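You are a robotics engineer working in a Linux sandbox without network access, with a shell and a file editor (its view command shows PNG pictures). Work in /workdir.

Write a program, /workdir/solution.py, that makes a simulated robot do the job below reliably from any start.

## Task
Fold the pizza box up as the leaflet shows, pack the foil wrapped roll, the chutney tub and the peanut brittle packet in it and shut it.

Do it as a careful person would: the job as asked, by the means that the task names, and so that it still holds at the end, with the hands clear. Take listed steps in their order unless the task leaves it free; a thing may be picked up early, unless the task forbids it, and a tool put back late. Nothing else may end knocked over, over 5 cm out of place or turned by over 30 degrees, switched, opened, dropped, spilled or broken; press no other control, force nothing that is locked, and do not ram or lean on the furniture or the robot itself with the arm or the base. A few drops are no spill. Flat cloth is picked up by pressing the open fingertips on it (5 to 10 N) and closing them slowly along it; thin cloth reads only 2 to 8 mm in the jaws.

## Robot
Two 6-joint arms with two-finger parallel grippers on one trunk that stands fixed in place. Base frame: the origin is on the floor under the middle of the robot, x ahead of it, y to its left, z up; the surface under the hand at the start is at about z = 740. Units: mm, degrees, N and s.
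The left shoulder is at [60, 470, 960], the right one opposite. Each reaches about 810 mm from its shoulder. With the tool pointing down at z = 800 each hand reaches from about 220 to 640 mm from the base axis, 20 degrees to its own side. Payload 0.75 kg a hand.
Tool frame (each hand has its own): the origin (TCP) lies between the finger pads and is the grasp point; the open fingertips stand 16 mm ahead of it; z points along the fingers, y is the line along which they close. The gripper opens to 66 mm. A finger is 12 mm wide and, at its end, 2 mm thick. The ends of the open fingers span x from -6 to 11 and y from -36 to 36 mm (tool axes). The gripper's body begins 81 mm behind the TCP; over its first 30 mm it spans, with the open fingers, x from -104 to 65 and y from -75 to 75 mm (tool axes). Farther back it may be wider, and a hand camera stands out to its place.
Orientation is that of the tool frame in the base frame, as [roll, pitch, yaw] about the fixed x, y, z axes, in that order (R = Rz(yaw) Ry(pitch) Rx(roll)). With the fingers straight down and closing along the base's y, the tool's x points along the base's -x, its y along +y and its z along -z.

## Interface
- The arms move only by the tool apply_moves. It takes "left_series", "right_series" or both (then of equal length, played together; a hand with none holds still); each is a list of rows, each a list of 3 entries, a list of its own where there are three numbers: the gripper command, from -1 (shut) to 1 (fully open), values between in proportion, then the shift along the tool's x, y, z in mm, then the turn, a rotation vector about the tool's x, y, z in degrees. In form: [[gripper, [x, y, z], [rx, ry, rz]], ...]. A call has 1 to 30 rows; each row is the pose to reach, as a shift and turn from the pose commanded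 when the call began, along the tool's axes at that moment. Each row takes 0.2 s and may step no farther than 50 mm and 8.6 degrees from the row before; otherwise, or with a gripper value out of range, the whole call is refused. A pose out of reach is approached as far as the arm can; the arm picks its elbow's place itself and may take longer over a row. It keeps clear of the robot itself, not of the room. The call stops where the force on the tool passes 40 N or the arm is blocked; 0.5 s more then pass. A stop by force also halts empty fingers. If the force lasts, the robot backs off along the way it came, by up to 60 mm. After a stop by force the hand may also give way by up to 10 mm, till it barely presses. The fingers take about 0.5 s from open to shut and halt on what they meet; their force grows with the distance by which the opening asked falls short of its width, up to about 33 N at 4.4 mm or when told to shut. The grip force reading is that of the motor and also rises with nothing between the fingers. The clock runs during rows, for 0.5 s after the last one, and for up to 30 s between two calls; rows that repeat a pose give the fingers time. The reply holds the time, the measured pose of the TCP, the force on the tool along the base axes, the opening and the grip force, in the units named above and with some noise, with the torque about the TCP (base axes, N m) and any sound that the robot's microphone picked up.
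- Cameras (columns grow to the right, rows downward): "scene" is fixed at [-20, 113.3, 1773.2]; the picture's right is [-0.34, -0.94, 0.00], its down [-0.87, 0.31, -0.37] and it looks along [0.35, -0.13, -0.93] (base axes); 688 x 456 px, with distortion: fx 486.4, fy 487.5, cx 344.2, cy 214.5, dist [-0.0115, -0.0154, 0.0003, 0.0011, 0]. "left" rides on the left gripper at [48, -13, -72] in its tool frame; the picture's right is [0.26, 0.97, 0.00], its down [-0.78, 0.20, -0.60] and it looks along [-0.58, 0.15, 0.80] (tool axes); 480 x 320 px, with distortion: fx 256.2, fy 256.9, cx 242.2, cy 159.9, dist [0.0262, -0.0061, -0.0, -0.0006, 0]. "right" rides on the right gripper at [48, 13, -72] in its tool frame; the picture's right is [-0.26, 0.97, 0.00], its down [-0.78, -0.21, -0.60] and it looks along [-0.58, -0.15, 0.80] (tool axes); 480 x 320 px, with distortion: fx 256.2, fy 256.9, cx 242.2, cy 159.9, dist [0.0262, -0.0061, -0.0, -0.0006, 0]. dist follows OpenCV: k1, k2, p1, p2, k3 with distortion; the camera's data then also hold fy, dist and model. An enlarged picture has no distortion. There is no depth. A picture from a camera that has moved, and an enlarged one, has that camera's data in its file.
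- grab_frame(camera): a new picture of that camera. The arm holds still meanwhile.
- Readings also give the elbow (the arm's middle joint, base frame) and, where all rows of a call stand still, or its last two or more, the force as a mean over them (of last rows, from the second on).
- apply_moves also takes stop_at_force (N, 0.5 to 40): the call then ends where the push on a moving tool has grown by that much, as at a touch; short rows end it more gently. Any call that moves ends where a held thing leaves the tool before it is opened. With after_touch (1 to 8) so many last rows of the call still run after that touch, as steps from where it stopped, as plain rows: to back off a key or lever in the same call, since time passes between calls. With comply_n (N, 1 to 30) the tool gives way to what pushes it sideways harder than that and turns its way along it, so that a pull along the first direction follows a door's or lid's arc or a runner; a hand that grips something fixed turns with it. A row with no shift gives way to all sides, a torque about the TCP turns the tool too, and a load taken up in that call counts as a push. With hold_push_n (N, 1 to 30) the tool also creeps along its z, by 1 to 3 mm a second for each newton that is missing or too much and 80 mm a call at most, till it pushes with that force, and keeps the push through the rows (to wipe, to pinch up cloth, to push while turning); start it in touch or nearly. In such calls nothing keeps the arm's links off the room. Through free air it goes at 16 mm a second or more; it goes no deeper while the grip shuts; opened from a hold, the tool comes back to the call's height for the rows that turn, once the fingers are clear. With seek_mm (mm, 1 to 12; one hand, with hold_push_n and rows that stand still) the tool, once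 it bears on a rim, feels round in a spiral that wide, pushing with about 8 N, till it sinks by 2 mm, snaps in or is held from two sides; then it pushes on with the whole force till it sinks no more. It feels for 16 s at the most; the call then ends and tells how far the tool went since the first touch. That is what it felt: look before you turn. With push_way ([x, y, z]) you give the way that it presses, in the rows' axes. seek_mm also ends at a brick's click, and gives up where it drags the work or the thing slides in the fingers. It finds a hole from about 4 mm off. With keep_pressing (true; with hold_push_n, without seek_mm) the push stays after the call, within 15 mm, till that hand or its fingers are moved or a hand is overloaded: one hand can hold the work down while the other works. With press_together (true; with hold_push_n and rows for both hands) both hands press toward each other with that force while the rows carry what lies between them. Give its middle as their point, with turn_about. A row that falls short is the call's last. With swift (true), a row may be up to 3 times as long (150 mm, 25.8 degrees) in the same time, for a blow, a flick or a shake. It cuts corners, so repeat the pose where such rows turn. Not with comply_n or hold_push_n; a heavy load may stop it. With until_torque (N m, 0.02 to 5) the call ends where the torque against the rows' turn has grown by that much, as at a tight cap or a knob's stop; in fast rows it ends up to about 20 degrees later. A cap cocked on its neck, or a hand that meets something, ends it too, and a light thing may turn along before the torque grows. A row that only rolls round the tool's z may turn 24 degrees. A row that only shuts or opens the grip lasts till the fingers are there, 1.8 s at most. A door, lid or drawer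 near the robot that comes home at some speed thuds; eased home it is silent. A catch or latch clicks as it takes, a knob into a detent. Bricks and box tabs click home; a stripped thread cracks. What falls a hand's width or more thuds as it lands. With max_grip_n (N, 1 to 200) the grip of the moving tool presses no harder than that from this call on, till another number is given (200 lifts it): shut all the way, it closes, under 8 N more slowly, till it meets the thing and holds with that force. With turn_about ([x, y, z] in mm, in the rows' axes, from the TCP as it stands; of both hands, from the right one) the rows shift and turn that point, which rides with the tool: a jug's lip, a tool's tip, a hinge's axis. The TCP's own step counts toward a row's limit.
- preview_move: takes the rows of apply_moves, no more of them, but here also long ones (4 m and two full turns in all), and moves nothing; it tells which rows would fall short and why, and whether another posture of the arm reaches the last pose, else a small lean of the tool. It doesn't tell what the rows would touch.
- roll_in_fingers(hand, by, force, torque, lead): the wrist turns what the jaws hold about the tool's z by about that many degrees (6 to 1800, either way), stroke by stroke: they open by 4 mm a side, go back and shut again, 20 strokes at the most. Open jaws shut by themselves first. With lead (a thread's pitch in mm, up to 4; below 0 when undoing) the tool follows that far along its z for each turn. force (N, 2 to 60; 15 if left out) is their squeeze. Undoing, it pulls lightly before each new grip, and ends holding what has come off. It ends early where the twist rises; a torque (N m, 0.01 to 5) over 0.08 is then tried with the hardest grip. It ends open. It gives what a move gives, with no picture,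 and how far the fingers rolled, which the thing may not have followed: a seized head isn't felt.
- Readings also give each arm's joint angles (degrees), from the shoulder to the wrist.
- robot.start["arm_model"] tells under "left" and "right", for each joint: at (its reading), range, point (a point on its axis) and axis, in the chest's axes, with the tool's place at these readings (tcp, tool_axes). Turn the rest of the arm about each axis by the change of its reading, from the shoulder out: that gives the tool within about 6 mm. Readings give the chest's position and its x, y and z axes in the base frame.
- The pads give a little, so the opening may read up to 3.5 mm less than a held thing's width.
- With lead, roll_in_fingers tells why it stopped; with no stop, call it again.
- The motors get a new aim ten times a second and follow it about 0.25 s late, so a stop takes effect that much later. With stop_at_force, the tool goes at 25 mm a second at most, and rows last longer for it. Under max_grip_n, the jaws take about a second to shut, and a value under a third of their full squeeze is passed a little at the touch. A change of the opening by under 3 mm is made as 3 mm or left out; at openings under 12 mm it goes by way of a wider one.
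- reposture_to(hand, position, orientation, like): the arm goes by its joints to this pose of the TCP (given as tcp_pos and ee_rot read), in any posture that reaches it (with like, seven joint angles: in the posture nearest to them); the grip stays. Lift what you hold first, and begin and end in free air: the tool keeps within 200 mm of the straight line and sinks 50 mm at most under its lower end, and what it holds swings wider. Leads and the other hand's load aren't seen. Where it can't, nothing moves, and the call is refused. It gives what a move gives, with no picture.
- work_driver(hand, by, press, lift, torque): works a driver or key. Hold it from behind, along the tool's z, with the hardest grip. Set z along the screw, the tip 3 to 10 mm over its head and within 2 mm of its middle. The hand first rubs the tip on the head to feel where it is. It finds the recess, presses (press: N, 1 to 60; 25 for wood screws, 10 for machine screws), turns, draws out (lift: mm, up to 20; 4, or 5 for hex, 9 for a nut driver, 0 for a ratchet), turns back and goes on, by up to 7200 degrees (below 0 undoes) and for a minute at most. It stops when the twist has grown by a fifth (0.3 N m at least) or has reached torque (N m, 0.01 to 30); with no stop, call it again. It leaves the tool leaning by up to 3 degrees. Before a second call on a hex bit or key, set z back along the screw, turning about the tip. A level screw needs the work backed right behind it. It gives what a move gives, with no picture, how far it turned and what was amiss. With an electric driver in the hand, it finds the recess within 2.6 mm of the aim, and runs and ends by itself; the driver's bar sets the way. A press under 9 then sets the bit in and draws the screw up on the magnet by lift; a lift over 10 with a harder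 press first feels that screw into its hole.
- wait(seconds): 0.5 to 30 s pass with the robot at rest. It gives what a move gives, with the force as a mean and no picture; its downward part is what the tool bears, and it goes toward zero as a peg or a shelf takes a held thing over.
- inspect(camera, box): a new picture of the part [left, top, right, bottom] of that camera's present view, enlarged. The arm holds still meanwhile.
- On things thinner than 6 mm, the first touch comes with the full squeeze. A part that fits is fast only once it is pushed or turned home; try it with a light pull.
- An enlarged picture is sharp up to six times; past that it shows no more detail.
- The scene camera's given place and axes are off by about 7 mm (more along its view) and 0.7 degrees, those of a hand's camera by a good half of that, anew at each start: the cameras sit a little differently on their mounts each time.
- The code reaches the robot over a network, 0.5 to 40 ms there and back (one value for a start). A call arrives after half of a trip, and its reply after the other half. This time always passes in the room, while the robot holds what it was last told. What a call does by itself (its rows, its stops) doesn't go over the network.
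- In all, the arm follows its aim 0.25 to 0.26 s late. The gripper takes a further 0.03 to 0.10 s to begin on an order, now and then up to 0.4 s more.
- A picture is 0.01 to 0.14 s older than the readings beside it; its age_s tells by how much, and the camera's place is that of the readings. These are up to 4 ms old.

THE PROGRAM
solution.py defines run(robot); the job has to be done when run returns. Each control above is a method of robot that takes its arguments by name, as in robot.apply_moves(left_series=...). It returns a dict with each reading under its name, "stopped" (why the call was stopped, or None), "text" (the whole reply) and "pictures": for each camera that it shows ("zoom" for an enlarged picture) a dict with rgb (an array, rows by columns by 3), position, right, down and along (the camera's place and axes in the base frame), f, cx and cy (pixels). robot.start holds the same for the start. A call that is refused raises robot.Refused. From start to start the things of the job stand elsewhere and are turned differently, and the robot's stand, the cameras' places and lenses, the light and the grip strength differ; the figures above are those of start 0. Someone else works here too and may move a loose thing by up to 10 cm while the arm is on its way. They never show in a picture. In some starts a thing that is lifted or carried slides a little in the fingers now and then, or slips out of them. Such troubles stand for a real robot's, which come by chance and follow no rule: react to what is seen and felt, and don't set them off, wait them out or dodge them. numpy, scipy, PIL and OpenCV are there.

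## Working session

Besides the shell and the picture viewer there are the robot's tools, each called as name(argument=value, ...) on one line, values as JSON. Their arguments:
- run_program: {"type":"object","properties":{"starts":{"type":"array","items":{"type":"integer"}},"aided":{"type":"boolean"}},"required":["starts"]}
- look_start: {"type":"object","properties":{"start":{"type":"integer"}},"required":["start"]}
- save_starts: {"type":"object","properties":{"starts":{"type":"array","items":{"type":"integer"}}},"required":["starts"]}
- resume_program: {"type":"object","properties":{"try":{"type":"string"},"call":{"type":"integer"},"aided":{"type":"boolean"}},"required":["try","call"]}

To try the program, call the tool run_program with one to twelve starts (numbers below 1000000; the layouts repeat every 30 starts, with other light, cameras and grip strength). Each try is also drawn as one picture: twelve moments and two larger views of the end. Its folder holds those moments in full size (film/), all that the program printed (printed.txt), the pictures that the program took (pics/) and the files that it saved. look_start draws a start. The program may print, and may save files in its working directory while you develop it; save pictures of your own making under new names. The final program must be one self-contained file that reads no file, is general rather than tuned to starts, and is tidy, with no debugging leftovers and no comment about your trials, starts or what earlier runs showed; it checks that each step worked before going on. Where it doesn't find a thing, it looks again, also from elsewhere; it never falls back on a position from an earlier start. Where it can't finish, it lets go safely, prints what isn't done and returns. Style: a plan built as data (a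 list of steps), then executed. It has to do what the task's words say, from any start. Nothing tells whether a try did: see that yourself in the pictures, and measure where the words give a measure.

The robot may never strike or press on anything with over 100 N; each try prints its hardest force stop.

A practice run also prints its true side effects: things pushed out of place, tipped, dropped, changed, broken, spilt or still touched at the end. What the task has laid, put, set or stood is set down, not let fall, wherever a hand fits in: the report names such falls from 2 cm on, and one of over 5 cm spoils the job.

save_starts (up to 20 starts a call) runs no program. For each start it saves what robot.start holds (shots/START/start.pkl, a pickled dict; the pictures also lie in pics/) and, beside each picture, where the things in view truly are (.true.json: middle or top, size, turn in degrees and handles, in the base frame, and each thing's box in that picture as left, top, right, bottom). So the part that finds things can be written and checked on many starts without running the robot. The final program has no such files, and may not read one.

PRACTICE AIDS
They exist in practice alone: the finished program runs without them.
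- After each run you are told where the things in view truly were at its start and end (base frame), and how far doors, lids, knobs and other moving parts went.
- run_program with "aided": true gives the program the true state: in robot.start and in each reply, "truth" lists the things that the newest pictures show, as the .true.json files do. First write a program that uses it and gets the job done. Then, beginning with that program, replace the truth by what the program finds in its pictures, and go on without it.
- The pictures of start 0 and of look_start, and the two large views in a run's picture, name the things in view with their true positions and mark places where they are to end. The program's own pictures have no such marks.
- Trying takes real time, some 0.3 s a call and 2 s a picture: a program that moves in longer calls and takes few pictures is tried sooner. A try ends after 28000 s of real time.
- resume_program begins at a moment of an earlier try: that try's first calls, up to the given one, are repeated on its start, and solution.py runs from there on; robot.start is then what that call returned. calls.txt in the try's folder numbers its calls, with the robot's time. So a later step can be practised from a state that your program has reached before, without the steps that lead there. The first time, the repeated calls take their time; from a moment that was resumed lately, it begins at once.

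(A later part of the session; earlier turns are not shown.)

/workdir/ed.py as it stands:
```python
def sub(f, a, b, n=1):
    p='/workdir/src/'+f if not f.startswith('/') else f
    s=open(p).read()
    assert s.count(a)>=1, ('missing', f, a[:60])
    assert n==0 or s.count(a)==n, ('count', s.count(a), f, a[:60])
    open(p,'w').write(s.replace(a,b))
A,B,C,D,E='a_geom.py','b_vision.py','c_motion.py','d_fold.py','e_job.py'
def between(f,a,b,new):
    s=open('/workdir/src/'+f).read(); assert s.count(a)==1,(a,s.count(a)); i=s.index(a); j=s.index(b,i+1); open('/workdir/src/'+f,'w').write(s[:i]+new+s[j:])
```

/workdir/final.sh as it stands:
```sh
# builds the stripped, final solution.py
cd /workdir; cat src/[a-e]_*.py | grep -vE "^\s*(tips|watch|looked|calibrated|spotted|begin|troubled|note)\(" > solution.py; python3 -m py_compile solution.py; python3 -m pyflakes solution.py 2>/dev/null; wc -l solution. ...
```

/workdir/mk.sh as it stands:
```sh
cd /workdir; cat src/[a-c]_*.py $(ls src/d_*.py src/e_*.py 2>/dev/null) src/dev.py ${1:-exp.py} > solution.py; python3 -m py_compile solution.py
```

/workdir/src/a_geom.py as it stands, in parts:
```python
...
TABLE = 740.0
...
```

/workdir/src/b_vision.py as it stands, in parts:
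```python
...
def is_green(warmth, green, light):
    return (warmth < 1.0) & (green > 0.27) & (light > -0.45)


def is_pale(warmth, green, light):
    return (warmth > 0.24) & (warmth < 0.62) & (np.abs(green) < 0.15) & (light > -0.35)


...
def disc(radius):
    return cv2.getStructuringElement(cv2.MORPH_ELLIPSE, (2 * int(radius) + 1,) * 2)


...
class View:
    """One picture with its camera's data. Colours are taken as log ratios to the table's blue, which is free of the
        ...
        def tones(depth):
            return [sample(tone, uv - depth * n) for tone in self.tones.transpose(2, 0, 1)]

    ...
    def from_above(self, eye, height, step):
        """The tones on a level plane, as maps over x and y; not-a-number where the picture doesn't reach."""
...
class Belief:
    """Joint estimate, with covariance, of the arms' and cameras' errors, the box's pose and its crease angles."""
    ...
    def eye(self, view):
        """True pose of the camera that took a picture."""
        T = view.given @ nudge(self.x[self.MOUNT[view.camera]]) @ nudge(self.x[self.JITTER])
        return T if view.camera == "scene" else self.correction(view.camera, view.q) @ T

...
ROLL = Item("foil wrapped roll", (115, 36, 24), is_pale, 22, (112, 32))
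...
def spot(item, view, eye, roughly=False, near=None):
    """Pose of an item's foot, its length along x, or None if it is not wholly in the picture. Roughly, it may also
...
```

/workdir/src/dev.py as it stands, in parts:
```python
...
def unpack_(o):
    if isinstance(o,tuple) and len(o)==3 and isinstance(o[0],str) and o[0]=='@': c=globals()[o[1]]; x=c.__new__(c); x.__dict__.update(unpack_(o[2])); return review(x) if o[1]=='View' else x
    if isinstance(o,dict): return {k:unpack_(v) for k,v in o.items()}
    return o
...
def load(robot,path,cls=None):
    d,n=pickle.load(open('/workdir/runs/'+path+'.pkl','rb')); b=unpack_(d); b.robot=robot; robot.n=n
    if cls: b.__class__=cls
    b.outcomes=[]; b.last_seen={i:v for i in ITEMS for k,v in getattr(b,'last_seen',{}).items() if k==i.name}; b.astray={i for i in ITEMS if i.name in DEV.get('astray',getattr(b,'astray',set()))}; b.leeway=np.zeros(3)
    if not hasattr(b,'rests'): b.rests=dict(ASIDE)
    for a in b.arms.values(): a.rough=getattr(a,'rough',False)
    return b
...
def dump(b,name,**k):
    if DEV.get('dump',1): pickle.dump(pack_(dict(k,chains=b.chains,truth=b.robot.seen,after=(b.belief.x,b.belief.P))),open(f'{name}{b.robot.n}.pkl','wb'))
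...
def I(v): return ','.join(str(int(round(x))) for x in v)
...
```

```bash
cd /workdir; for s in 10 11 17 23; do echo "#### $s"; sed -n '/roll at/,$p' runs/120_start$s/log.txt | cut -c1-120; done
```

```text
#### 10
roll at 544,5
shove foil wrapped roll 544,5 ('left', 1, 0)
31 spot f 544,5 d0,5,0 true 543,10,752
33 lowered l 23,345,7 78,380,17 e 0,1,-2 w 66.0 0.2 | 451,-312,741 -5 t0 
35 took l 34,351,10 65,370,16 e 0,-1,-1 w 37.4 3.5 | 
39 down l 121,333,14 150,351,19 e 2,1,4 w 35.2 3.5 | 
== 2.1 put the foil wrapped roll out of the way (call 44, 76s)
49 spot f 633,-19 d0,3,0 true 633,-14,752
54 lowered l 114,323,10 164,364,21 e 1,1,1 w 65.1 0.1 | 
56 took l 123,329,11 151,352,17 e 0,-2,0 w 37.0 5.8 | 
59 down l 63,369,15 90,391,21 e 5,-3,5 w 35.0 5.2 | 
== 2.2 put the foil wrapped roll out of the way (call 65, 112s)
70 spot f 582,27 d1,3,-0 true 581,32,752
74 lowered l 77,333,4 122,370,4 e -4,1,-5 w 58.1 0.1 | 
76 took l 90,338,7 117,360,7 e 0,-1,-2 w 34.8 5.5 | 
78 down l 51,548,10 74,575,10 e 2,0,3 w 35.0 5.6 | 
== 3.1 put the chutney tub out of the way (call 84, 147s)
88 spot c 331,-66 d-1,0,-60 true 329,-65,752
93 lowered l -173,246,10 -113,218,10 e 0,-1,3 w 66.0 0.0 | 
95 took l -142,233,5 -142,233,5 e 1,0,-2 w 0.0 25.8 | 
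TROUBLE 95 the fingers missed the chutney tub
98 look 100 451,-312,-5 e0,0,-0
== 3.2 put the chutney tub out of the way (call 98, 173s)
102 spot c 410,-26 d0,0,-60 true 408,-24,752
105 lowered l -97,293,9 -38,267,9 e 0,0,2 w 64.0 0.0 | 
106 took l -89,289,7 -46,270,7 e 0,0,0 w 47.1 6.3 | 
108 down l -85,548,7 -81,501,7 e -2,1,1 w 47.1 6.8 | 
== 4.1 put the peanut brittle packet out of the way (call 113, 199s)
117 spot p 326,197 d-2,3,0 true 321,198,749
119 lowered l -206,497,6 -144,502,6 e -2,1,0 w 62.9 0.1 | 
121 took l -192,496,6 -153,500,6 e 1,0,0 w 39.6 5.4 | 
123 down l -176,529,6 -172,490,6 e 0,-1,1 w 39.6 5.3 | 
foil wrapped roll 561,239
chutney tub 421,215
peanut brittle packet 326,209
DONE
END sim 226.1 real 91 cpu 10
#### 11
roll at 587,201
shove peanut brittle packet 581,107 ('left', 1, 0)
32 spot p 581,107 d1,-1,0 true 579,107,749
34 lowered l 161,202,17 174,266,7 e -1,1,-2 w 66.1 0.0 | 383,-116,741 -4 t0 
36 took l 165,214,16 173,254,10 e 0,1,-1 w 41.2 6.7 | 
41 down l 246,172,16 254,212,9 e 1,0,0 w 41.2 6.4 | 
== 2.1 put the foil wrapped roll out of the way (call 46, 82s)
51 spot f 587,201 d4,4,0 true 588,205,752
56 lowered l 175,305,5 190,360,5 e -1,0,-1 w 57.1 0.1 | 
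57 took l 177,316,1 186,350,2 e -3,0,-5 w 34.7 6.1 | 
59 down l 139,328,4 137,363,4 e -2,1,-1 w 34.7 7.0 | 
== 3.1 put the chutney tub out of the way (call 65, 116s)
== 4.1 put the peanut brittle packet out of the way (call 66, 116s)
71 spot p 660,60 d2,-1,-0 true 658,59,749
73 lowered l 243,160,16 256,224,6 e -2,1,-3 w 65.8 0.2 | 
76 took l 247,171,19 255,210,12 e 0,0,2 w 39.8 5.8 | 
79 down l 173,205,19 182,243,12 e 1,0,3 w 39.8 5.0 | 
== 4.2 put the peanut brittle packet out of the way (call 85, 150s)
90 spot p 587,94 d0,0,-0 true 584,94,749
93 lowered l 183,190,7 196,250,7 e -1,-1,-2 w 61.9 0.0 | 
95 took l 187,202,9 195,241,9 e 1,1,0 w 39.5 6.3 | 
97 down l 174,412,9 172,452,9 e 0,1,1 w 39.5 6.4 | 
foil wrapped roll 545,218
chutney tub 419,207
peanut brittle packet 583,304
DONE
END sim 185.6 real 73 cpu 8
#### 17
roll at 604,162
shove foil wrapped roll 604,162 ('left', 1, 0)
32 spot f 604,162 d2,4,-1 true 609,164,752
37 lowered l 45,315,19 13,372,7 e -1,1,0 w 66.1 0.0 | 390,-135,741 -27 t0 
39 took l 42,326,18 24,359,11 e 3,0,2 w 37.3 3.3 | 
44 down l 138,344,22 121,375,15 e 3,-1,7 w 35.1 4.5 | 
== 2.1 put the foil wrapped roll out of the way (call 49, 86s)
54 spot f 700,129 d3,5,-0 true 705,130,752
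59 lowered l 143,328,19 118,387,7 e 1,-2,0 w 65.0 0.1 | 
62 took l 136,342,17 122,375,10 e 0,-1,1 w 37.1 5.1 | 
64 down l 58,323,20 45,356,13 e 2,-1,5 w 35.6 5.2 | 
== 2.2 put the foil wrapped roll out of the way (call 70, 122s)
75 spot f 622,144 d3,3,-0 true 628,145,752
78 lowered l 100,329,10 77,382,10 e 0,-2,1 w 57.8 0.0 | 
79 took l 97,341,9 83,373,9 e 1,0,0 w 35.1 4.0 | 
84 down l -4,363,9 -20,394,9 e 1,0,2 w 35.1 3.6 | 
== 3.1 put the chutney tub out of the way (call 90, 158s)
94 spot c 402,207 d1,1,0 true 403,207,752
97 lowered l -154,340,6 -125,281,6 e 2,0,0 w 66.1 0.0 | 
98 took l -151,331,4 -130,289,4 e 1,0,-2 w 46.6 3.5 | 
100 down l -157,336,6 -136,294,6 e 1,-1,1 w 46.4 3.7 | 
== 4.1 put the peanut brittle packet out of the way (call 105, 180s)
110 spot p 314,93 d-3,1,1 true 313,93,749
115 lowered l -178,136,7 -169,197,7 e 0,-1,1 w 61.6 0.2 | 
116 took l -177,148,6 -171,187,6 e -1,-1,0 w 39.8 6.2 | 
118 down l -216,257,6 -234,292,6 e -1,1,1 w 39.8 5.8 | 
foil wrapped roll 542,208
chutney tub 399,213
peanut brittle packet 317,213
DONE
END sim 215.1 real 88 cpu 8
#### 23
roll at 560,53
shove foil wrapped roll 560,53 ('left', 0.85, 0)
31 spot f 560,53 d2,3,1 true 568,60,752
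34 lowered l 253,183,9 313,209,19 e -1,-1,0 w 65.9 0.1 | 290,-130,741 5 t0 
35 took l 266,187,12 300,202,17 e -1,-2,1 w 37.3 3.8 | 
40 down l 342,143,16 374,157,22 e 3,-1,6 w 35.4 2.5 | 
48 spot f 636,16 None true 652,24,752
51 spot f 400,130 None true 652,24,752
54 spot f 400,330 None true 652,24,752
57 spot f 270,250 None true 652,24,752
60 spot f 530,230 None true 652,24,752
63 spot f 280,40 None true 652,24,752
66 spot f 520,20 None true 652,24,752
69 spot f 400,-90 None true 652,24,752
Traceback (most recent call last):
  File "solution.py", line 2082, in run
  File "solution.py", line 2176, in main
  File "solution.py", line 2153, in shove
  File "solution.py", line 1570, in locate
  File "solution.py", line 1564, in search
<run_path>.Trouble: the foil wrapped roll is not in sight

END sim 104.2 real 49 cpu 8
```

```bash
cd /workdir; ls runs/120_start23/pics | tail -30; python3 -c "
import cv2,glob,numpy as np
d='runs/120_start23/pics/'
L=sorted(glob.glob(d+'*.png'))
S=[f for f in L if 'scene' in f][-1]; H=[f for f in L if 'left' in f][-8:]
print(S,H)
a=cv2.resize(cv2.imread(S),(960,640))
b=np.vstack([cv2.imread(H[0]),cv2.imread(H[6])])
cv2.imwrite('tmp/v.png',np.hstack([a,b]))
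"; grep -n "^def spot" -B75 -A62 src/b_vision.py
```

```text
026_right.json
026_right.png
030_right.json
030_right.png
032_zoom.json
032_zoom.png
033_scene.json
033_scene.png
034_scene.json
034_scene.png
038_left.json
038_left.png
055_scene.json
055_scene.png
058_left.json
058_left.png
062_left.json
062_left.png
065_left.json
065_left.png
069_left.json
069_left.png
072_left.json
072_left.png
076_left.json
076_left.png
079_left.json
079_left.png
083_left.json
083_left.png
runs/120_start23/pics/055_scene.png ['runs/120_start23/pics/058_left.png', 'runs/120_start23/pics/062_left.png', 'runs/120_start23/pics/065_left.png', 'runs/120_start23/pics/069_left.png', 'runs/120_start23/pics/072_left.png', 'runs/120_start23/pics/076_left.png', 'runs/120_start23/pics/079_left.png', 'runs/120_start23/pics/083_left.png']
331-        tones = view.from_above(eye, TABLE, step)
332-        evidence = is_card(*tones).astype(np.float32) - is_table(*tones)
333-        poses, found = panel_poses(self.angles), []
334-        far = np.linalg.norm(places(np.ones(evidence.shape), step) - self.box[:2, 3], axis=1).reshape(evidence.shape)
335-        for turn in turns:
336-            box, stencil = self.box @ pose(R=spin(Z, turn)), np.zeros((2 * size + 1,) * 2, np.uint8)
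337-            for name, panel in PANELS.items():
338-                P = apply(box @ poses[name], [(x, y, CARD) for x, y in panel[3]]) - eye[:3, 3]
339-                P = P * (TABLE - eye[2, 3]) / P[:, 2:] + eye[:3, 3] - box[:3, 3]
340-                cv2.fillPoly(stencil, [np.round(16 * (P[:, 1::-1] / step + size)).astype(np.int32)], 1, shift=4)
341-            weights = 2.0 * stencil - cv2.dilate(stencil, disc(5))
342-            score = cv2.filter2D(evidence, -1, weights, borderType=cv2.BORDER_CONSTANT) / np.abs(weights).sum()
343-            score -= np.maximum(far - 150, 0) / 600
344-            found.append((score.max(), *places(score == score.max(), step)[0], turn))
345-            if turn == 0:
346-                here = sample(cv2.dilate(score, disc(2)), cells([box[:3, 3]], step))[0]
347-        best, x, y, turn = max(found)
348-        if best > here + 0.02:
349-            self.put(pose((x, y, TABLE), self.box[:3, :3] @ spin(Z, turn)))
350-        return best
351-
352-    def near_box(self, view, seen, facing):
353-        """Those edge points whose rays pass near the box."""
354-        eye, corners = inv(self.box) @ self.eye(view), apply(inv(self.box), self.outline())
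355-        rays = np.c_[seen / view.f, np.ones(len(seen))] @ eye[:3, :3].T
356-        near = np.zeros(len(seen), bool)
357-        for height in np.linspace(0, corners[:, 2].max(), 4):
358-            P = eye[:3, 3] + rays * (height - eye[2, 3]) / np.minimum(rays[:, 2:], -1e-3)
359-            near |= np.all((P > corners.min(0) - 50) & (P < corners.max(0) + 50), axis=1)
360-        return seen[near], facing[near]
361-
362-    def see_box(self, view, reach):
363-        """Fit the box to a picture, searching `reach` mm wide. Gives the share of the outline that fits."""
364-        view.outline = view.outline or self.near_box(view, *view.card_outline())
365-        seen, facing = view.outline
366-        if len(seen) < 30:
367-            return 0.0
368-        self.reset(self.JITTER, 0, [0.01] * 3 + [1e-5] * 3 if view.camera == "scene" else [0.5] * 3 + [0.003] * 3)
369-        scale = view.f / np.linalg.norm(self.eye(view)[:3, 3] - self.box[:3, 3])
370-        G = self.eye_slopes(view)
371-
372-        def measure(radius):
373-            world = inv(self.eye(view))
374-            box = world @ self.box
375-            poses = {name: box @ T for name, T in panel_poses(self.angles).items()}
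376-            which, xy, n = silhouette(view, poses)
377-            if len(which) < 12:
378-                return [], None, None
379-            nearest, good = pair(seen, facing, xy, n, radius)
380-            which, xy, n = which[nearest[good]], xy[nearest[good]], n[nearest[good]]
381-            P = placed_edges(poses, which)[0]
382-            slopes = pixel_slopes(P, n, view.f)
383-            J = -np.c_[slopes, np.cross(P, slopes)] @ G
384-            J[:, self.BOX] = np.c_[slopes @ world[:3, :3], np.cross(P - box[:3, 3], slopes) @ world[:3, :3]]
385-            for i, crease in enumerate(CREASES):
386-                _, point, axis, _ = PANELS[crease]
387-                swing = np.cross(poses[crease][:3, :3] @ axis, P - apply(poses[crease], (*point, CARD / 2)))
388-                J[:, self.FOLDS.start + i] = np.radians((swing * slopes).sum(1)) * CARRIED[EDGE_OWNERS[which], i]
389-            return ((xy - seen[good]) * n).sum(1), J, 3.0 * max(1, scale)
390-
391-        radii = [r for r in reach * scale * 0.7 ** np.arange(14) if r > 1.5] + [1.5] * 3
392-        miss = self.refine(measure, radii)
393-        return np.sum(np.abs(miss) < max(1.2, scale)) / len(seen)
394-
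395-
396-# ---------------------------------------------------------------- the items
397-
398-# An item: its size, and the colour, height, length and breadth of the patch by which it is known.
399-Item = namedtuple("Item", "name size colour level patch")
400-ROLL = Item("foil wrapped roll", (115, 36, 24), is_pale, 22, (112, 32))
401-TUB = Item("chutney tub", (50, 50, 24), is_green, 24, (34, 34))
402-PACKET = Item("peanut brittle packet", (75, 40, 18), is_yellow, 9, (75, 40))
403-ITEMS = ROLL, TUB, PACKET
404-
405-
406:def spot(item, view, eye, roughly=False, near=None):
407-    """Pose of an item's foot, its length along x, or None if it is not wholly in the picture. Roughly, it may also
408-    lie askew or be partly hidden. near: a pose at whose height and in whose neighbourhood alone it is sought."""
409-    step, found, foot = 1.5, [], TABLE if near is None else near[2, 3]
410-    tones = view.from_above(eye, foot + item.level, step)
411-    mask = item.colour(*tones)
412-    if item is ROLL:
413-        mask &= cv2.dilate(cv2.erode(is_green(*tones).astype(np.uint8), disc(2)), disc(11)) == 0
414-    if item is PACKET:
415-        glare = (tones[2] > 0.4) & (tones[0] > 0.2)
416-        mask |= glare & (cv2.dilate(cv2.erode(mask.astype(np.uint8), disc(1)), disc(10)) > 0)
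417-    for contour in blobs(mask, 3 if item is ROLL else 1, 3 if item is TUB else 1):
418-        m = cv2.moments(contour if item is ROLL else cv2.convexHull(contour))
419-        if m["m00"] < 50:
420-            continue
421-        middle = vec(m["m01"], m["m10"]) / m["m00"] * step + ROOM[:, 0]
422-        if near is not None and np.linalg.norm(middle - near[:2, 3]) > 70:
423-            continue
424-        spread = np.array([[m["mu02"], m["mu11"]], [m["mu11"], m["mu20"]]]) / m["m00"] * step ** 2
425-        if item is PACKET:
426-            smear = item.size[2] * (middle - eye[:2, 3]) / (eye[2, 3] - TABLE)
427-            spread -= np.outer(smear, smear) / 8
428-        sizes, axes = np.linalg.eigh(spread)
429-        sizes = np.sqrt(np.abs(sizes[::-1]) * (16 if item is TUB else 12)) + step
430-        misfit = np.max(np.abs(sizes - item.patch) / (5 + 0.08 * np.array(item.patch)))
431-        if misfit < 3 if roughly else misfit < 1 and in_plain_view(contour, tones, 9 if item is TUB else 4):
432-            found.append((misfit, *middle, np.degrees(np.arctan2(axes[1, 1], axes[0, 1]))))
433-    if not found:
434-        return None
435-    _, x, y, turn = min(found)
436-    return pose((x, y, foot), spin(Z, 0 if item is TUB else turn))
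437-
438-
439-def in_plain_view(contour, tones, distance):
440-    """Whether a patch lies on table or card, with no arm or picture's edge across it."""
441-    patch = cv2.drawContours(np.zeros(tones[0].shape, np.uint8), [contour], 0, 1, -1)
442-    around = tones[:, cv2.dilate(patch, disc(distance + 2)) > cv2.dilate(patch, disc(distance))]
443-    return np.mean((around[0] < 0.22) | (around[0] > 0.58) | (around[1] > 0.15)) > 0.8
444-
445-
446-def leaflet_points(view, eye):
447-    """Where the leaflet hides the table."""
448-    step = 4.0
449-    tones = view.from_above(eye, TABLE, step)
450-    mask = np.zeros(tones[0].shape, np.uint8)
451-    for contour in blobs(is_pale(*tones) & (tones[2] > 0.2), 2, 1):
452-        if cv2.contourArea(contour) * step ** 2 > 8000:
453-            cv2.drawContours(mask, [contour], 0, 1)
454-    points = places(mask, step)
455-    return points[points[:, 0] > 400]
```

View /workdir/tmp/v.png

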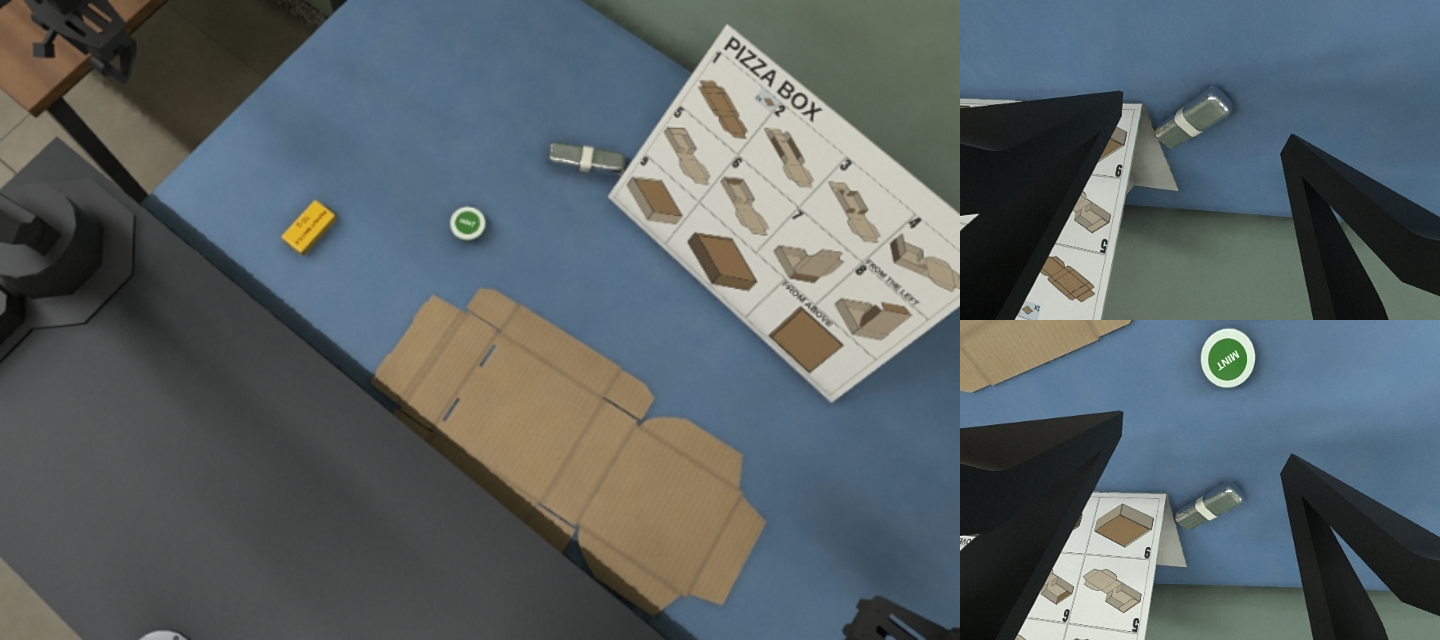

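```bash
cd /workdir; sed -n 1,110p src/b_vision.py; cat tspot.py; cat lib.py; ls shots | wc -l
```

```text
# ---------------------------------------------------------------- pictures

def sample(image, uv):
    return map_coordinates(image, uv.T[::-1], order=1, mode="nearest")


def is_table(warmth, green, light):
    return (warmth < 0.2) & (light > -0.8)


def is_card(warmth, green, light):
    return (warmth > 0.6) & (warmth < 1.4) & (green < 0.17) & (light > -1.1)


def is_yellow(warmth, green, light):
    return (warmth > 1.0) & (green > 0.17)


def is_green(warmth, green, light):
    return (warmth < 1.0) & (green > 0.27) & (light > -0.45)


def is_pale(warmth, green, light):
    return (warmth > 0.24) & (warmth < 0.62) & (np.abs(green) < 0.15) & (light > -0.35)


ROOM = np.array([[140.0, 780.0], [-800.0, 600.0]])      # x and y range of the maps


def cells(points, step):
    """Column and row of points in a map."""
    return ((np.asarray(points)[..., :2] - ROOM[:, 0]) / step)[..., ::-1]


def places(mask, step):
    return np.argwhere(mask) * step + ROOM[:, 0]


def disc(radius):
    return cv2.getStructuringElement(cv2.MORPH_ELLIPSE, (2 * int(radius) + 1,) * 2)


def blobs(mask, opening, closing):
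    """The filled patches of a mask, as contours."""
    mask = cv2.morphologyEx(mask.astype(np.uint8), cv2.MORPH_CLOSE, disc(closing))
    mask = cv2.morphologyEx(mask, cv2.MORPH_OPEN, disc(opening))
    return cv2.findContours(mask, cv2.RETR_EXTERNAL, cv2.CHAIN_APPROX_NONE)[0]


class View:
    """One picture with its camera's data. Colours are taken as log ratios to the table's blue, which is free of the
    camera's cast; edge points are kept undistorted, about the picture's centre."""

    def __init__(self, camera, picture):
        self.camera, self.rgb, self.f = camera, picture["rgb"], picture["f"]
        self.K = np.array([[self.f, 0, picture["cx"]], [0, picture.get("fy", self.f), picture["cy"]], [0, 0, 1.0]])
        self.dist = np.array(picture.get("dist", np.zeros(5)), float)
        axes = np.c_[picture["right"], picture["down"], picture["along"]]
        self.given = pose(picture["position"], Rotation.from_matrix(axes).as_matrix())
        self.smooth = cv2.GaussianBlur(self.rgb.astype(np.float32), (0, 0), 0.7) + 8
        red, green, blue = np.log(self.smooth).transpose(2, 0, 1)
        tones = np.dstack([red - blue, green - (red + blue) / 2, green])
        lit = tones[green > np.percentile(green, 80) - 0.7]
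        table = np.median(lit[lit[:, 0] < np.percentile(lit[:, 0], 3) + 0.15], axis=0)
        self.tones = tones - table
        self.tones[(self.smooth.max(2) > 252) & (self.smooth.min(2) > 200)] = 0.4, 0, 0.8      # blown out: white
        self.tint = self.smooth[..., 0] - self.smooth[..., 2] * np.exp(table[0] + 0.4)
        self.q = self.width = self.outline = None

    def ideal(self, uv):
        if not len(uv):
            return np.zeros((0, 2))
        return cv2.undistortPoints(np.asarray(uv, float).reshape(-1, 1, 2), self.K, self.dist).reshape(-1, 2) * self.f

    def pixels(self, in_camera):
        points = np.asarray(in_camera, float).reshape(-1, 1, 3)
        return cv2.projectPoints(points, np.zeros(3), np.zeros(3), self.K, self.dist)[0].reshape(-1, 2)

    def card_outline(self):
        """Points where brown card borders on the blue table, with outward normals."""
        tint, found = self.tint, []
        for across, (a, b) in enumerate(((tint[:-1], tint[1:]), (tint[:, :-1], tint[:, 1:]))):
            v, u = np.nonzero(a * b < 0)
            t = a[v, u] / (a[v, u] - b[v, u])
            found.append(np.c_[u + t * across, v + t * (1 - across)])
        uv = np.vstack(found)
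        gy, gx = np.gradient(cv2.GaussianBlur(np.clip(self.tones[..., 0], 0, 0.8), (0, 0), 1.2))
        n = -np.c_[sample(gx, uv), sample(gy, uv)]
        n /= np.linalg.norm(n, axis=1)[:, None] + 1e-9

        def tones(depth):
            return [sample(tone, uv - depth * n) for tone in self.tones.transpose(2, 0, 1)]

        good = (is_card(*tones(2)) | is_card(*tones(3.5))) & (is_table(*tones(-2)) | is_table(*tones(-3.5)))
        good &= ~is_yellow(*tones(5))
        return self.ideal(uv[good]), n[good]

    def from_above(self, eye, height, step):
        """The tones on a level plane, as maps over x and y; not-a-number where the picture doesn't reach."""
        x, y = np.meshgrid(*(np.arange(low, high, step) for low, high in ROOM), indexing="ij")
        P = apply(inv(eye), np.dstack([x, y, np.full(x.shape, height)]))
        xy = P[..., :2] / np.maximum(P[..., 2:], 1)
        r2 = np.square(xy).sum(2, keepdims=True)
        uv = xy * (1 + self.dist[0] * r2 + self.dist[1] * r2 ** 2) * np.diag(self.K)[:2] + self.K[:2, 2]
        uv = np.where(r2 < 2, uv, -9).astype(np.float32)
        maps = cv2.remap(self.tones, uv, None, cv2.INTER_LINEAR, borderValue=(np.nan,) * 3)
        return maps.transpose(2, 0, 1)

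    def dark_outline(self):
# offline check of spot() on hand-camera dumps; usage: tspot.py RUNGLOB
import sys
from lib import *
for f in sorted(f for g in sys.argv[1:] for f in glob.glob(f'runs/{g}*/spot*.pkl')):
    d=unpack_(pickle.load(open(f,'rb'))); b=Belief(d['chains']); b.x,b.P=d['after']; v=d['views'][0]; out=f[5:8]+' '+f.split('/')[-1][4:-4]
    T={i:d['truth'][i.name] for i in ITEMS if i.name in d['truth']}
    if not T: continue
    item=min(T,key=lambda i:np.linalg.norm(d['where'][:2,3]-T[i]['centre'][:2])); o=T[item]
    s=spot(item,v,b.eye(v),d['where'][2,3])
    print(out,item.name[0],None if s is None else I([*(s[:2,3]-o['centre'][:2]),0 if item is TUB else (np.degrees(np.arctan2(s[1,0],s[0,0]))-o['yaw']+90)%180-90]),end=' | ')
import glob
exec(''.join(open(f).read() for f in sorted(glob.glob('/workdir/src/[a-e]_*.py'))+['/workdir/src/dev.py']))
import json
def things(path):
    t=json.load(open(path)); t=t['things'] if isinstance(t,dict) else t
    return {o['name']:o for o in t}
30
```

```bash
cd /workdir; cp -r src bak/src119; cat > tmp/spotreg.py <<'EOF'
# regression of spot(ROLL) over dumps: prints a signature per dump
import sys; sys.path.insert(0,'/workdir')
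from lib import *
out={}
files=sorted(glob.glob('runs/120_*/spot*.pkl')+glob.glob('runs/119_*/spot*.pkl')+glob.glob('runs/11[0-5]_*/spot*.pkl')[::3])
for f in files:
    d=unpack_(pickle.load(open(f,'rb'))); b=Belief(d['chains']); b.x,b.P=d['after']; v=d['views'][0]
    o=d['truth'].get(ROLL.name)
    r=[]
    for rough in (False,True):
        s=spot(ROLL,v,b.eye(v),rough)
        r.append(None if s is None else (I(s[:2,3]-o['centre'][:2]) if o else 'abs '+I(s[:2,3])))
    out[f]=r
for f in sorted(glob.glob('shots/*/start.pkl')):
    st=pickle.load(open(f,'rb')); v=View('scene',st['pictures']['scene'])
    out[f]=[None if s is None else I(s[:2,3]) for s in (spot(ROLL,v,v.given,r) for r in (False,True))]
pickle.dump(out,open(sys.argv[1],'wb')); print(len(out))
EOF
time python3 tmp/spotreg.py tmp/reg_a.pkl
PYTHONPATH=. python3 - <<'EOF'
from ed import *
sub(B,'''def blobs(mask, opening, closing):''','''def around(mask, thinnest, reach):
    """The cells within `reach` of a mask's core, which lies `thinnest` cells inside its edge."""
    return cv2.dilate(cv2.erode(mask.astype(np.uint8), disc(thinnest)), disc(reach)) > 0


def blobs(mask, opening, closing):''')
sub(B,'''        mask &= cv2.dilate(cv2.erode(is_green(*tones).astype(np.uint8), disc(2)), disc(11)) == 0
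''','''        filled = cv2.drawContours(np.zeros(mask.shape, np.uint8), blobs(mask, 3, 1), -1, 1, -1)
        mask &= ~around(is_green(*tones), 2, 11) & ~around(filled, 22, 28)      # neither tub nor leaflet
''')
sub(B,'''        mask |= glare & (cv2.dilate(cv2.erode(mask.astype(np.uint8), disc(1)), disc(10)) > 0)''','''        mask |= glare & around(mask, 1, 10)''')
sub(B,'''    around = tones[:, cv2.dilate(patch, disc(distance + 2)) > cv2.dilate(patch, disc(distance))]
    return np.mean((around[0] < 0.22) | (around[0] > 0.58) | (around[1] > 0.15)) > 0.8''','''    warmth, green, _ = tones[:, around(patch, 0, distance + 2) > around(patch, 0, distance)]
    return np.mean((warmth < 0.22) | (warmth > 0.58) | (green > 0.15)) > 0.8''')
EOF
time python3 tmp/spotreg.py tmp/reg_b.pkl; python3 -c "
import pickle
a,b=[pickle.load(open(f'tmp/reg_{k}.pkl','rb')) for k in 'ab']
for f in a:
    if a[f]!=b[f]: print(f,a[f],b[f])
"
```

```text
209
209
runs/115_start108/spot15_841.pkl [None, None] [None, '330,412']
runs/115_start108/spot18_866.pkl [None, None] [None, '173,413']
runs/115_start96/spot15_840.pkl [None, None] [None, '323,490']
runs/119_start128/spot3_66.pkl [None, '-372,-94'] [None, '-267,266']
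runs/119_start131/spot10_519.pkl [None, '57,-561'] [None, '161,-436']
runs/119_start131/spot16_845.pkl [None, None] [None, '377,-127']
runs/119_start134/spot6_724.pkl [None, None] [None, '238,408']
runs/120_start11/spot1_32.pkl [None, None] [None, '0,-302']
runs/120_start11/spot3_71.pkl [None, None] [None, '66,-382']
runs/120_start23/spot3_51.pkl [None, None] [None, '-14,6']
runs/120_start23/spot4_54.pkl [None, None] [None, '-11,-3']
runs/120_start23/spot7_63.pkl [None, None] [None, '-12,-4']
runs/120_start23/spot8_66.pkl [None, None] ['-9,-3', '-9,-3']
shots/15/start.pkl [None, None] [None, '514,-432']
shots/21/start.pkl ['641,105', '641,105'] ['641,105', '153,108']
shots/22/start.pkl [None, '280,499'] [None, '544,-231']
shots/26/start.pkl [None, None] [None, '578,-191']
real	0m22.904s
user	0m22.118s
sys	0m2.204s

real	0m35.275s
user	0m34.049s
sys	0m2.708s
```

```bash
cd /workdir; cat > tmp/rollmask.py <<'EOF'
import sys; sys.path.insert(0,'/workdir')
from lib import *
ims=[]
V=[]
for f in ('runs/120_start23/spot2_48.pkl','runs/120_start23/spot8_66.pkl','runs/120_start11/spot1_32.pkl'):
    d=unpack_(pickle.load(open(f,'rb'))); b=Belief(d['chains']); b.x,b.P=d['after']; v=d['views'][0]; V.append((v,b.eye(v)))
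    if len(V)==1: b0=b
j=json.load(open('runs/120_start23/pics/055_scene.json')); j['rgb']=cv2.imread('runs/120_start23/pics/055_scene.png')[...,::-1]
v=View('scene',j); V.append((v,b0.eye(v)))
for v,eye in V:
    tones=v.from_above(eye,TABLE+22,1.5); mask=is_pale(*tones)
    filled = cv2.drawContours(np.zeros(mask.shape, np.uint8), blobs(mask, 3, 1), -1, 1, -1)
    br=around(filled,22,28)
    im=np.dstack([mask*255,br*120,filled*200]).astype(np.uint8)
    ims.append(im[200:,250:700])
    print([None if s is None else I(s[:2,3]) for s in (spot(ROLL,v,eye,r) for r in (False,True))])
cv2.imwrite('tmp/v.png',cv2.resize(np.vstack([np.hstack(ims[:2]),np.hstack(ims[2:])]),None,fx=1.5,fy=1.5))
EOF
python3 tmp/rollmask.py
```

```text
[None, '577,-296']
['643,21', '643,21']
[None, '588,-97']
['641,21', '641,21']
```

View /workdir/tmp/v.png

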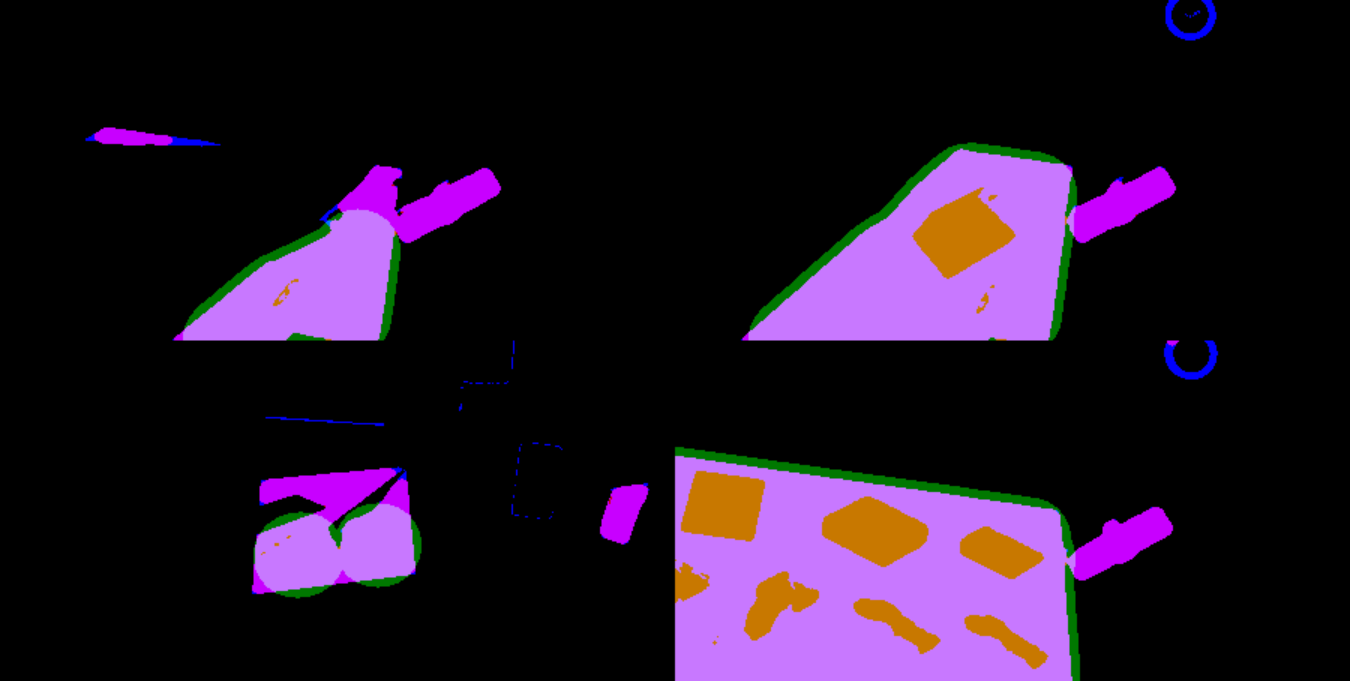

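```bash
cd /workdir; PYTHONPATH=. python3 - <<'EOF'
from ed import *
sub(B,'''        filled = cv2.drawContours(np.zeros(mask.shape, np.uint8), blobs(mask, 3, 1), -1, 1, -1)
        mask &= ~around(is_green(*tones), 2, 11) & ~around(filled, 22, 28)      # neither tub nor leaflet
''','''        mask &= ~around(is_green(*tones), 2, 11)        # the tub's rim is as pale
        if not roughly:                                 # and so is the leaflet, which is broader
            mask &= ~around(cv2.drawContours(np.zeros(mask.shape, np.uint8), blobs(mask, 3, 1), -1, 1, -1), 22, 28)
''')
EOF
python3 tmp/spotreg.py tmp/reg_b.pkl; python3 -c "
import pickle
a,b=[pickle.load(open(f'tmp/reg_{k}.pkl','rb')) for k in 'ab']
for f in a:
    if a[f]!=b[f]: print(f,a[f],b[f])
"; sh mk.sh
```

```text
209
runs/120_start23/spot8_66.pkl [None, None] ['-9,-3', None]
```

run_program(starts=[23], aided=true)

```text
start 23: the program ran to its end; ended at 345 s after 224 calls; force stops 0; side effects: none; picture: runs/121_start23/film.png
truly, at the start (base frame, mm): pizza box middle [290.0, -130.0, 741.0], turned -175.0 degrees; foil wrapped roll middle [568.0, 60.0, 752.0], turned -70.0 degrees; pizza box inside top [290.0, -131.0, 743.0], turned -175.0 degrees; chutney tub middle [457.0, 94.0, 752.0], turned -70.0 degrees; peanut brittle packet middle [312.0, 272.0, 749.0], turned -179.0 degrees; pizza box left side middle [397.0, -120.0, 741.0], turned to -0.0 degrees (shut 90.0, open 0.0); pizza box left back ear middle [407.0, -231.0, 741.0], turned to 0.0 degrees (shut 90.0, open 0.0); pizza box back wall middle [300.0, -242.0, 741.0], turned to -0.0 degrees (shut 90.0, open 0.0); pizza box left front ear middle [387.0, -8.0, 741.0], turned to -0.0 degrees (shut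 90.0, open 0.0); pizza box front wall middle [280.0, -18.0, 741.0], turned to -0.0 degrees (shut 90.0, open 0.0); pizza box left lid wing middle [407.0, -343.0, 741.0], turned to 0.0 degrees (shut 90.0, open 0.0); pizza box wall top middle [277.0, 11.0, 741.0], turned to -0.0 degrees (shut 90.0, open 0.0); pizza box right side middle [183.0, -139.0, 741.0], turned to -0.0 degrees (shut 90.0, open 0.0); pizza box lid middle [310.0, -348.0, 741.0], turned to 0.0 degrees (shut 90.0, open 0.0); pizza box right back ear middle [194.0, -251.0, 741.0], turned to 0.0 degrees (shut 90.0, open 0.0); pizza box inner wall middle [275.0, 39.0, 741.0], turned to -0.0 degrees (shut 90.0, open 0.0)
truly, at the end (base frame, mm): pizza box middle [290.0, -130.0, 741.0], turned -175.0 degrees; foil wrapped roll middle [566.0, 249.0, 752.0], turned -45.0 degrees; pizza box inside top [290.0, -131.0, 743.0], turned -175.0 degrees; chutney tub middle [439.0, 221.0, 752.0], turned -70.0 degrees; peanut brittle packet middle [312.0, 272.0, 749.0], turned -179.0 degrees; pizza box lid flap middle [319.0, -450.0, 741.0], turned to 0.0 degrees (shut 90.0, open 0.0); pizza box right lid wing middle [214.0, -360.0, 741.0], turned to 0.0 degrees (shut 90.0, open 0.0); pizza box lid middle [310.0, -348.0, 741.0], turned to 0.0 degrees (shut 90.0, open 0.0); pizza box left lid wing middle [407.0, -343.0, 741.0], turned to 0.0 degrees (shut 90.0, open 0.0); pizza box back wall middle [300.0, -242.0, 741.0], turned to -0.0 degrees (shut 90.0, open 0.0); pizza box right back ear middle [194.0, -251.0, 741.0], turned to 0.0 degrees (shut 90.0, open 0.0); pizza box left back ear middle [407.0, -231.0, 741.0], turned to 0.0 degrees (shut 90.0, open 0.0)
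truly, parts that move: pizza box left side turns from 90 (shut) to 0 (open) degrees: -0 at the start, -0 to -0 on the way, -0 at the end; pizza box left back ear turns from 90 (shut) to 0 (open) degrees: 0 at the start, 0 to 0 on the way, 0 at the end; pizza box back wall turns from 90 (shut) to 0 (open) degrees: -0 at the start, -0 to -0 on the way, -0 at the end; pizza box left front ear turns from 90 (shut) to 0 (open) degrees: -0 at the start, -0 to -0 on the way, -0 at the end; pizza box front wall turns from 90 (shut) to 0 (open) degrees: -0 at the start, -0 to -0 on the way, -0 at the end; pizza box left lid wing turns from 90 (shut) to 0 (open) degrees: 0 at the start, 0 to 0 on the way, 0 at the end; pizza box wall top turns from 90 (shut) to 0 (open) degrees: -0 at the start, -0 to -0 on the way, -0 at the end; pizza box right side turns from 90 (shut) to 0 (open) degrees: -0 at the start, -0 to -0 on the way, -0 at the end
```

```bash
cd /workdir; sed -n '/roll at/,$p' runs/121_start23/log.txt | cut -c1-120
```

```text
roll at 560,53
shove foil wrapped roll 560,53 ('left', 0.85, 0)
31 spot f 560,53 d2,3,1 true 568,60,752
35 lowered l 253,181,10 313,206,21 e -1,-3,2 w 65.9 0.1 | 290,-130,741 5 t0 
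38 took l 266,189,9 300,204,15 e -1,1,-2 w 37.5 4.2 | 
43 down l 341,141,14 372,155,20 e 1,-3,4 w 35.1 2.7 | 
51 spot f 636,16 None true 651,21,752
54 spot f 400,130 None true 651,21,752
57 spot f 400,330 None true 651,21,752
60 spot f 270,250 None true 651,21,752
63 spot f 530,230 None true 651,21,752
66 spot f 280,40 None true 651,21,752
69 spot f 520,20 d121,0,-60 true 651,21,752
shove foil wrapped roll 641,20 ('left', 1, 0)
74 spot f 641,20 None true 651,21,752
no view
77 spot f 641,20 None true 651,21,752
shove trouble the foil wrapped roll is not where it was
== 2.1 put the foil wrapped roll out of the way (call 80, 130s)
84 spot f 641,20 None true 651,21,752
87 spot f 400,130 None true 651,21,752
90 spot f 400,330 None true 651,21,752
93 spot f 270,250 None true 651,21,752
96 spot f 530,230 None true 651,21,752
99 spot f 280,40 None true 651,21,752
102 spot f 520,20 d121,1,-60 true 651,21,752
107 spot f 641,21 None true 651,21,752
no view
110 spot f 641,21 None true 651,21,752
TROUBLE 110 the foil wrapped roll is not where it was
114 look 100 285,-131,5 e-5,-1,-0
== 2.2 put the foil wrapped roll out of the way (call 114, 179s)
119 spot f 639,19 None true 651,21,752
no view
122 spot f 639,19 None true 651,21,752
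TROUBLE 122 the foil wrapped roll is not where it was
126 look 100 285,-131,5 e-5,-1,-0
== 2.3 put the foil wrapped roll out of the way (call 126, 201s)
130 spot f 639,19 None true 651,21,752
133 spot f 400,130 None true 651,21,752
136 spot f 400,330 None true 651,21,752
139 spot f 270,250 None true 651,21,752
142 spot f 530,230 None true 651,21,752
145 spot f 280,40 None true 651,21,752
148 spot f 520,20 d121,0,-60 true 651,21,752
153 spot f 641,20 None true 651,21,752
no view
156 spot f 641,20 None true 651,21,752
TROUBLE 156 the foil wrapped roll is not where it was
160 look 100 285,-131,5 e-5,-1,-0
== 2.4 put the foil wrapped roll out of the way (call 160, 250s)
165 spot f 639,19 None true 651,21,752
no view
168 spot f 639,19 d5,-5,-2 true 651,21,752
172 lowered l 331,131,9 386,164,20 e 1,1,1 w 65.1 0.0 | 
173 took l 343,136,12 374,155,18 e 1,0,1 w 37.0 3.8 | 
176 down l 278,190,16 307,209,22 e 2,-2,6 w 35.1 3.6 | 
== 2.5 put the foil wrapped roll out of the way (call 182, 286s)
187 spot f 579,64 d2,1,1 true 587,70,752
192 lowered l 289,151,8 338,183,8 e -1,0,-1 w 58.1 0.0 | 
193 took l 299,157,8 328,176,8 e -1,-1,0 w 34.8 6.1 | 
196 down l 297,336,8 324,358,8 e 2,0,1 w 34.8 6.3 | 
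== 3.1 put the chutney tub out of the way (call 202, 321s)
206 spot c 452,91 d1,0,0 true 457,94,752
211 lowered l 189,240,6 184,175,6 e 0,2,0 w 65.6 0.0 | 
213 took l 190,226,6 185,179,7 e 1,-3,1 w 47.0 6.7 | 
215 down l 183,356,7 179,309,7 e 1,1,2 w 47.0 6.9 | 
== 4.1 put the peanut brittle packet out of the way (call 220, 345s)
foil wrapped roll 559,242
chutney tub 434,216
peanut brittle packet 310,269
DONE
END sim 344.6 real 138 cpu 20
```

```bash
cd /workdir; PYTHONPATH=. python3 - <<'EOF'
from ed import *
sub(B,'''        if not roughly:                                 # and so is the leaflet, which is broader''','''        if near is not None or not roughly:             # and so is the leaflet, which is broader''')
EOF
sh final.sh; awk 'length>120' solution.py | wc -l; cp solution.py bak/final122.py; cp -r src bak/src122; grep -nE "tips|watch\(|looked|calibrated|spotted|troubled|note\(" solution.py | head
```

```text
1979 solution.py
0
20:TIP = np.array([2.5, 0.0, 16.0])      # middle of the shut fingertips, tool frame
209:        """Degrees by which each joint gives under the arm's weight and a push (N) of the fingertips,
374:    """Points and tangents along the outline of both fingertips, tool frame."""
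536:        """Learn how a hand's camera sits on its mount from its own fingertips.
699:# A waypoint: tool pose, jaw opening, push of the fingertips (N); None keeps what was.
772:        """How far the fingertips stand from where they are to be."""
1046:        """Press the box onto the table with both fingertips."""
1056:        """Slide the box over the table under the fingertips. It follows their turn only while it slides, so they
1334:        """Waypoint with both fingertips on the outside of the lid."""
```

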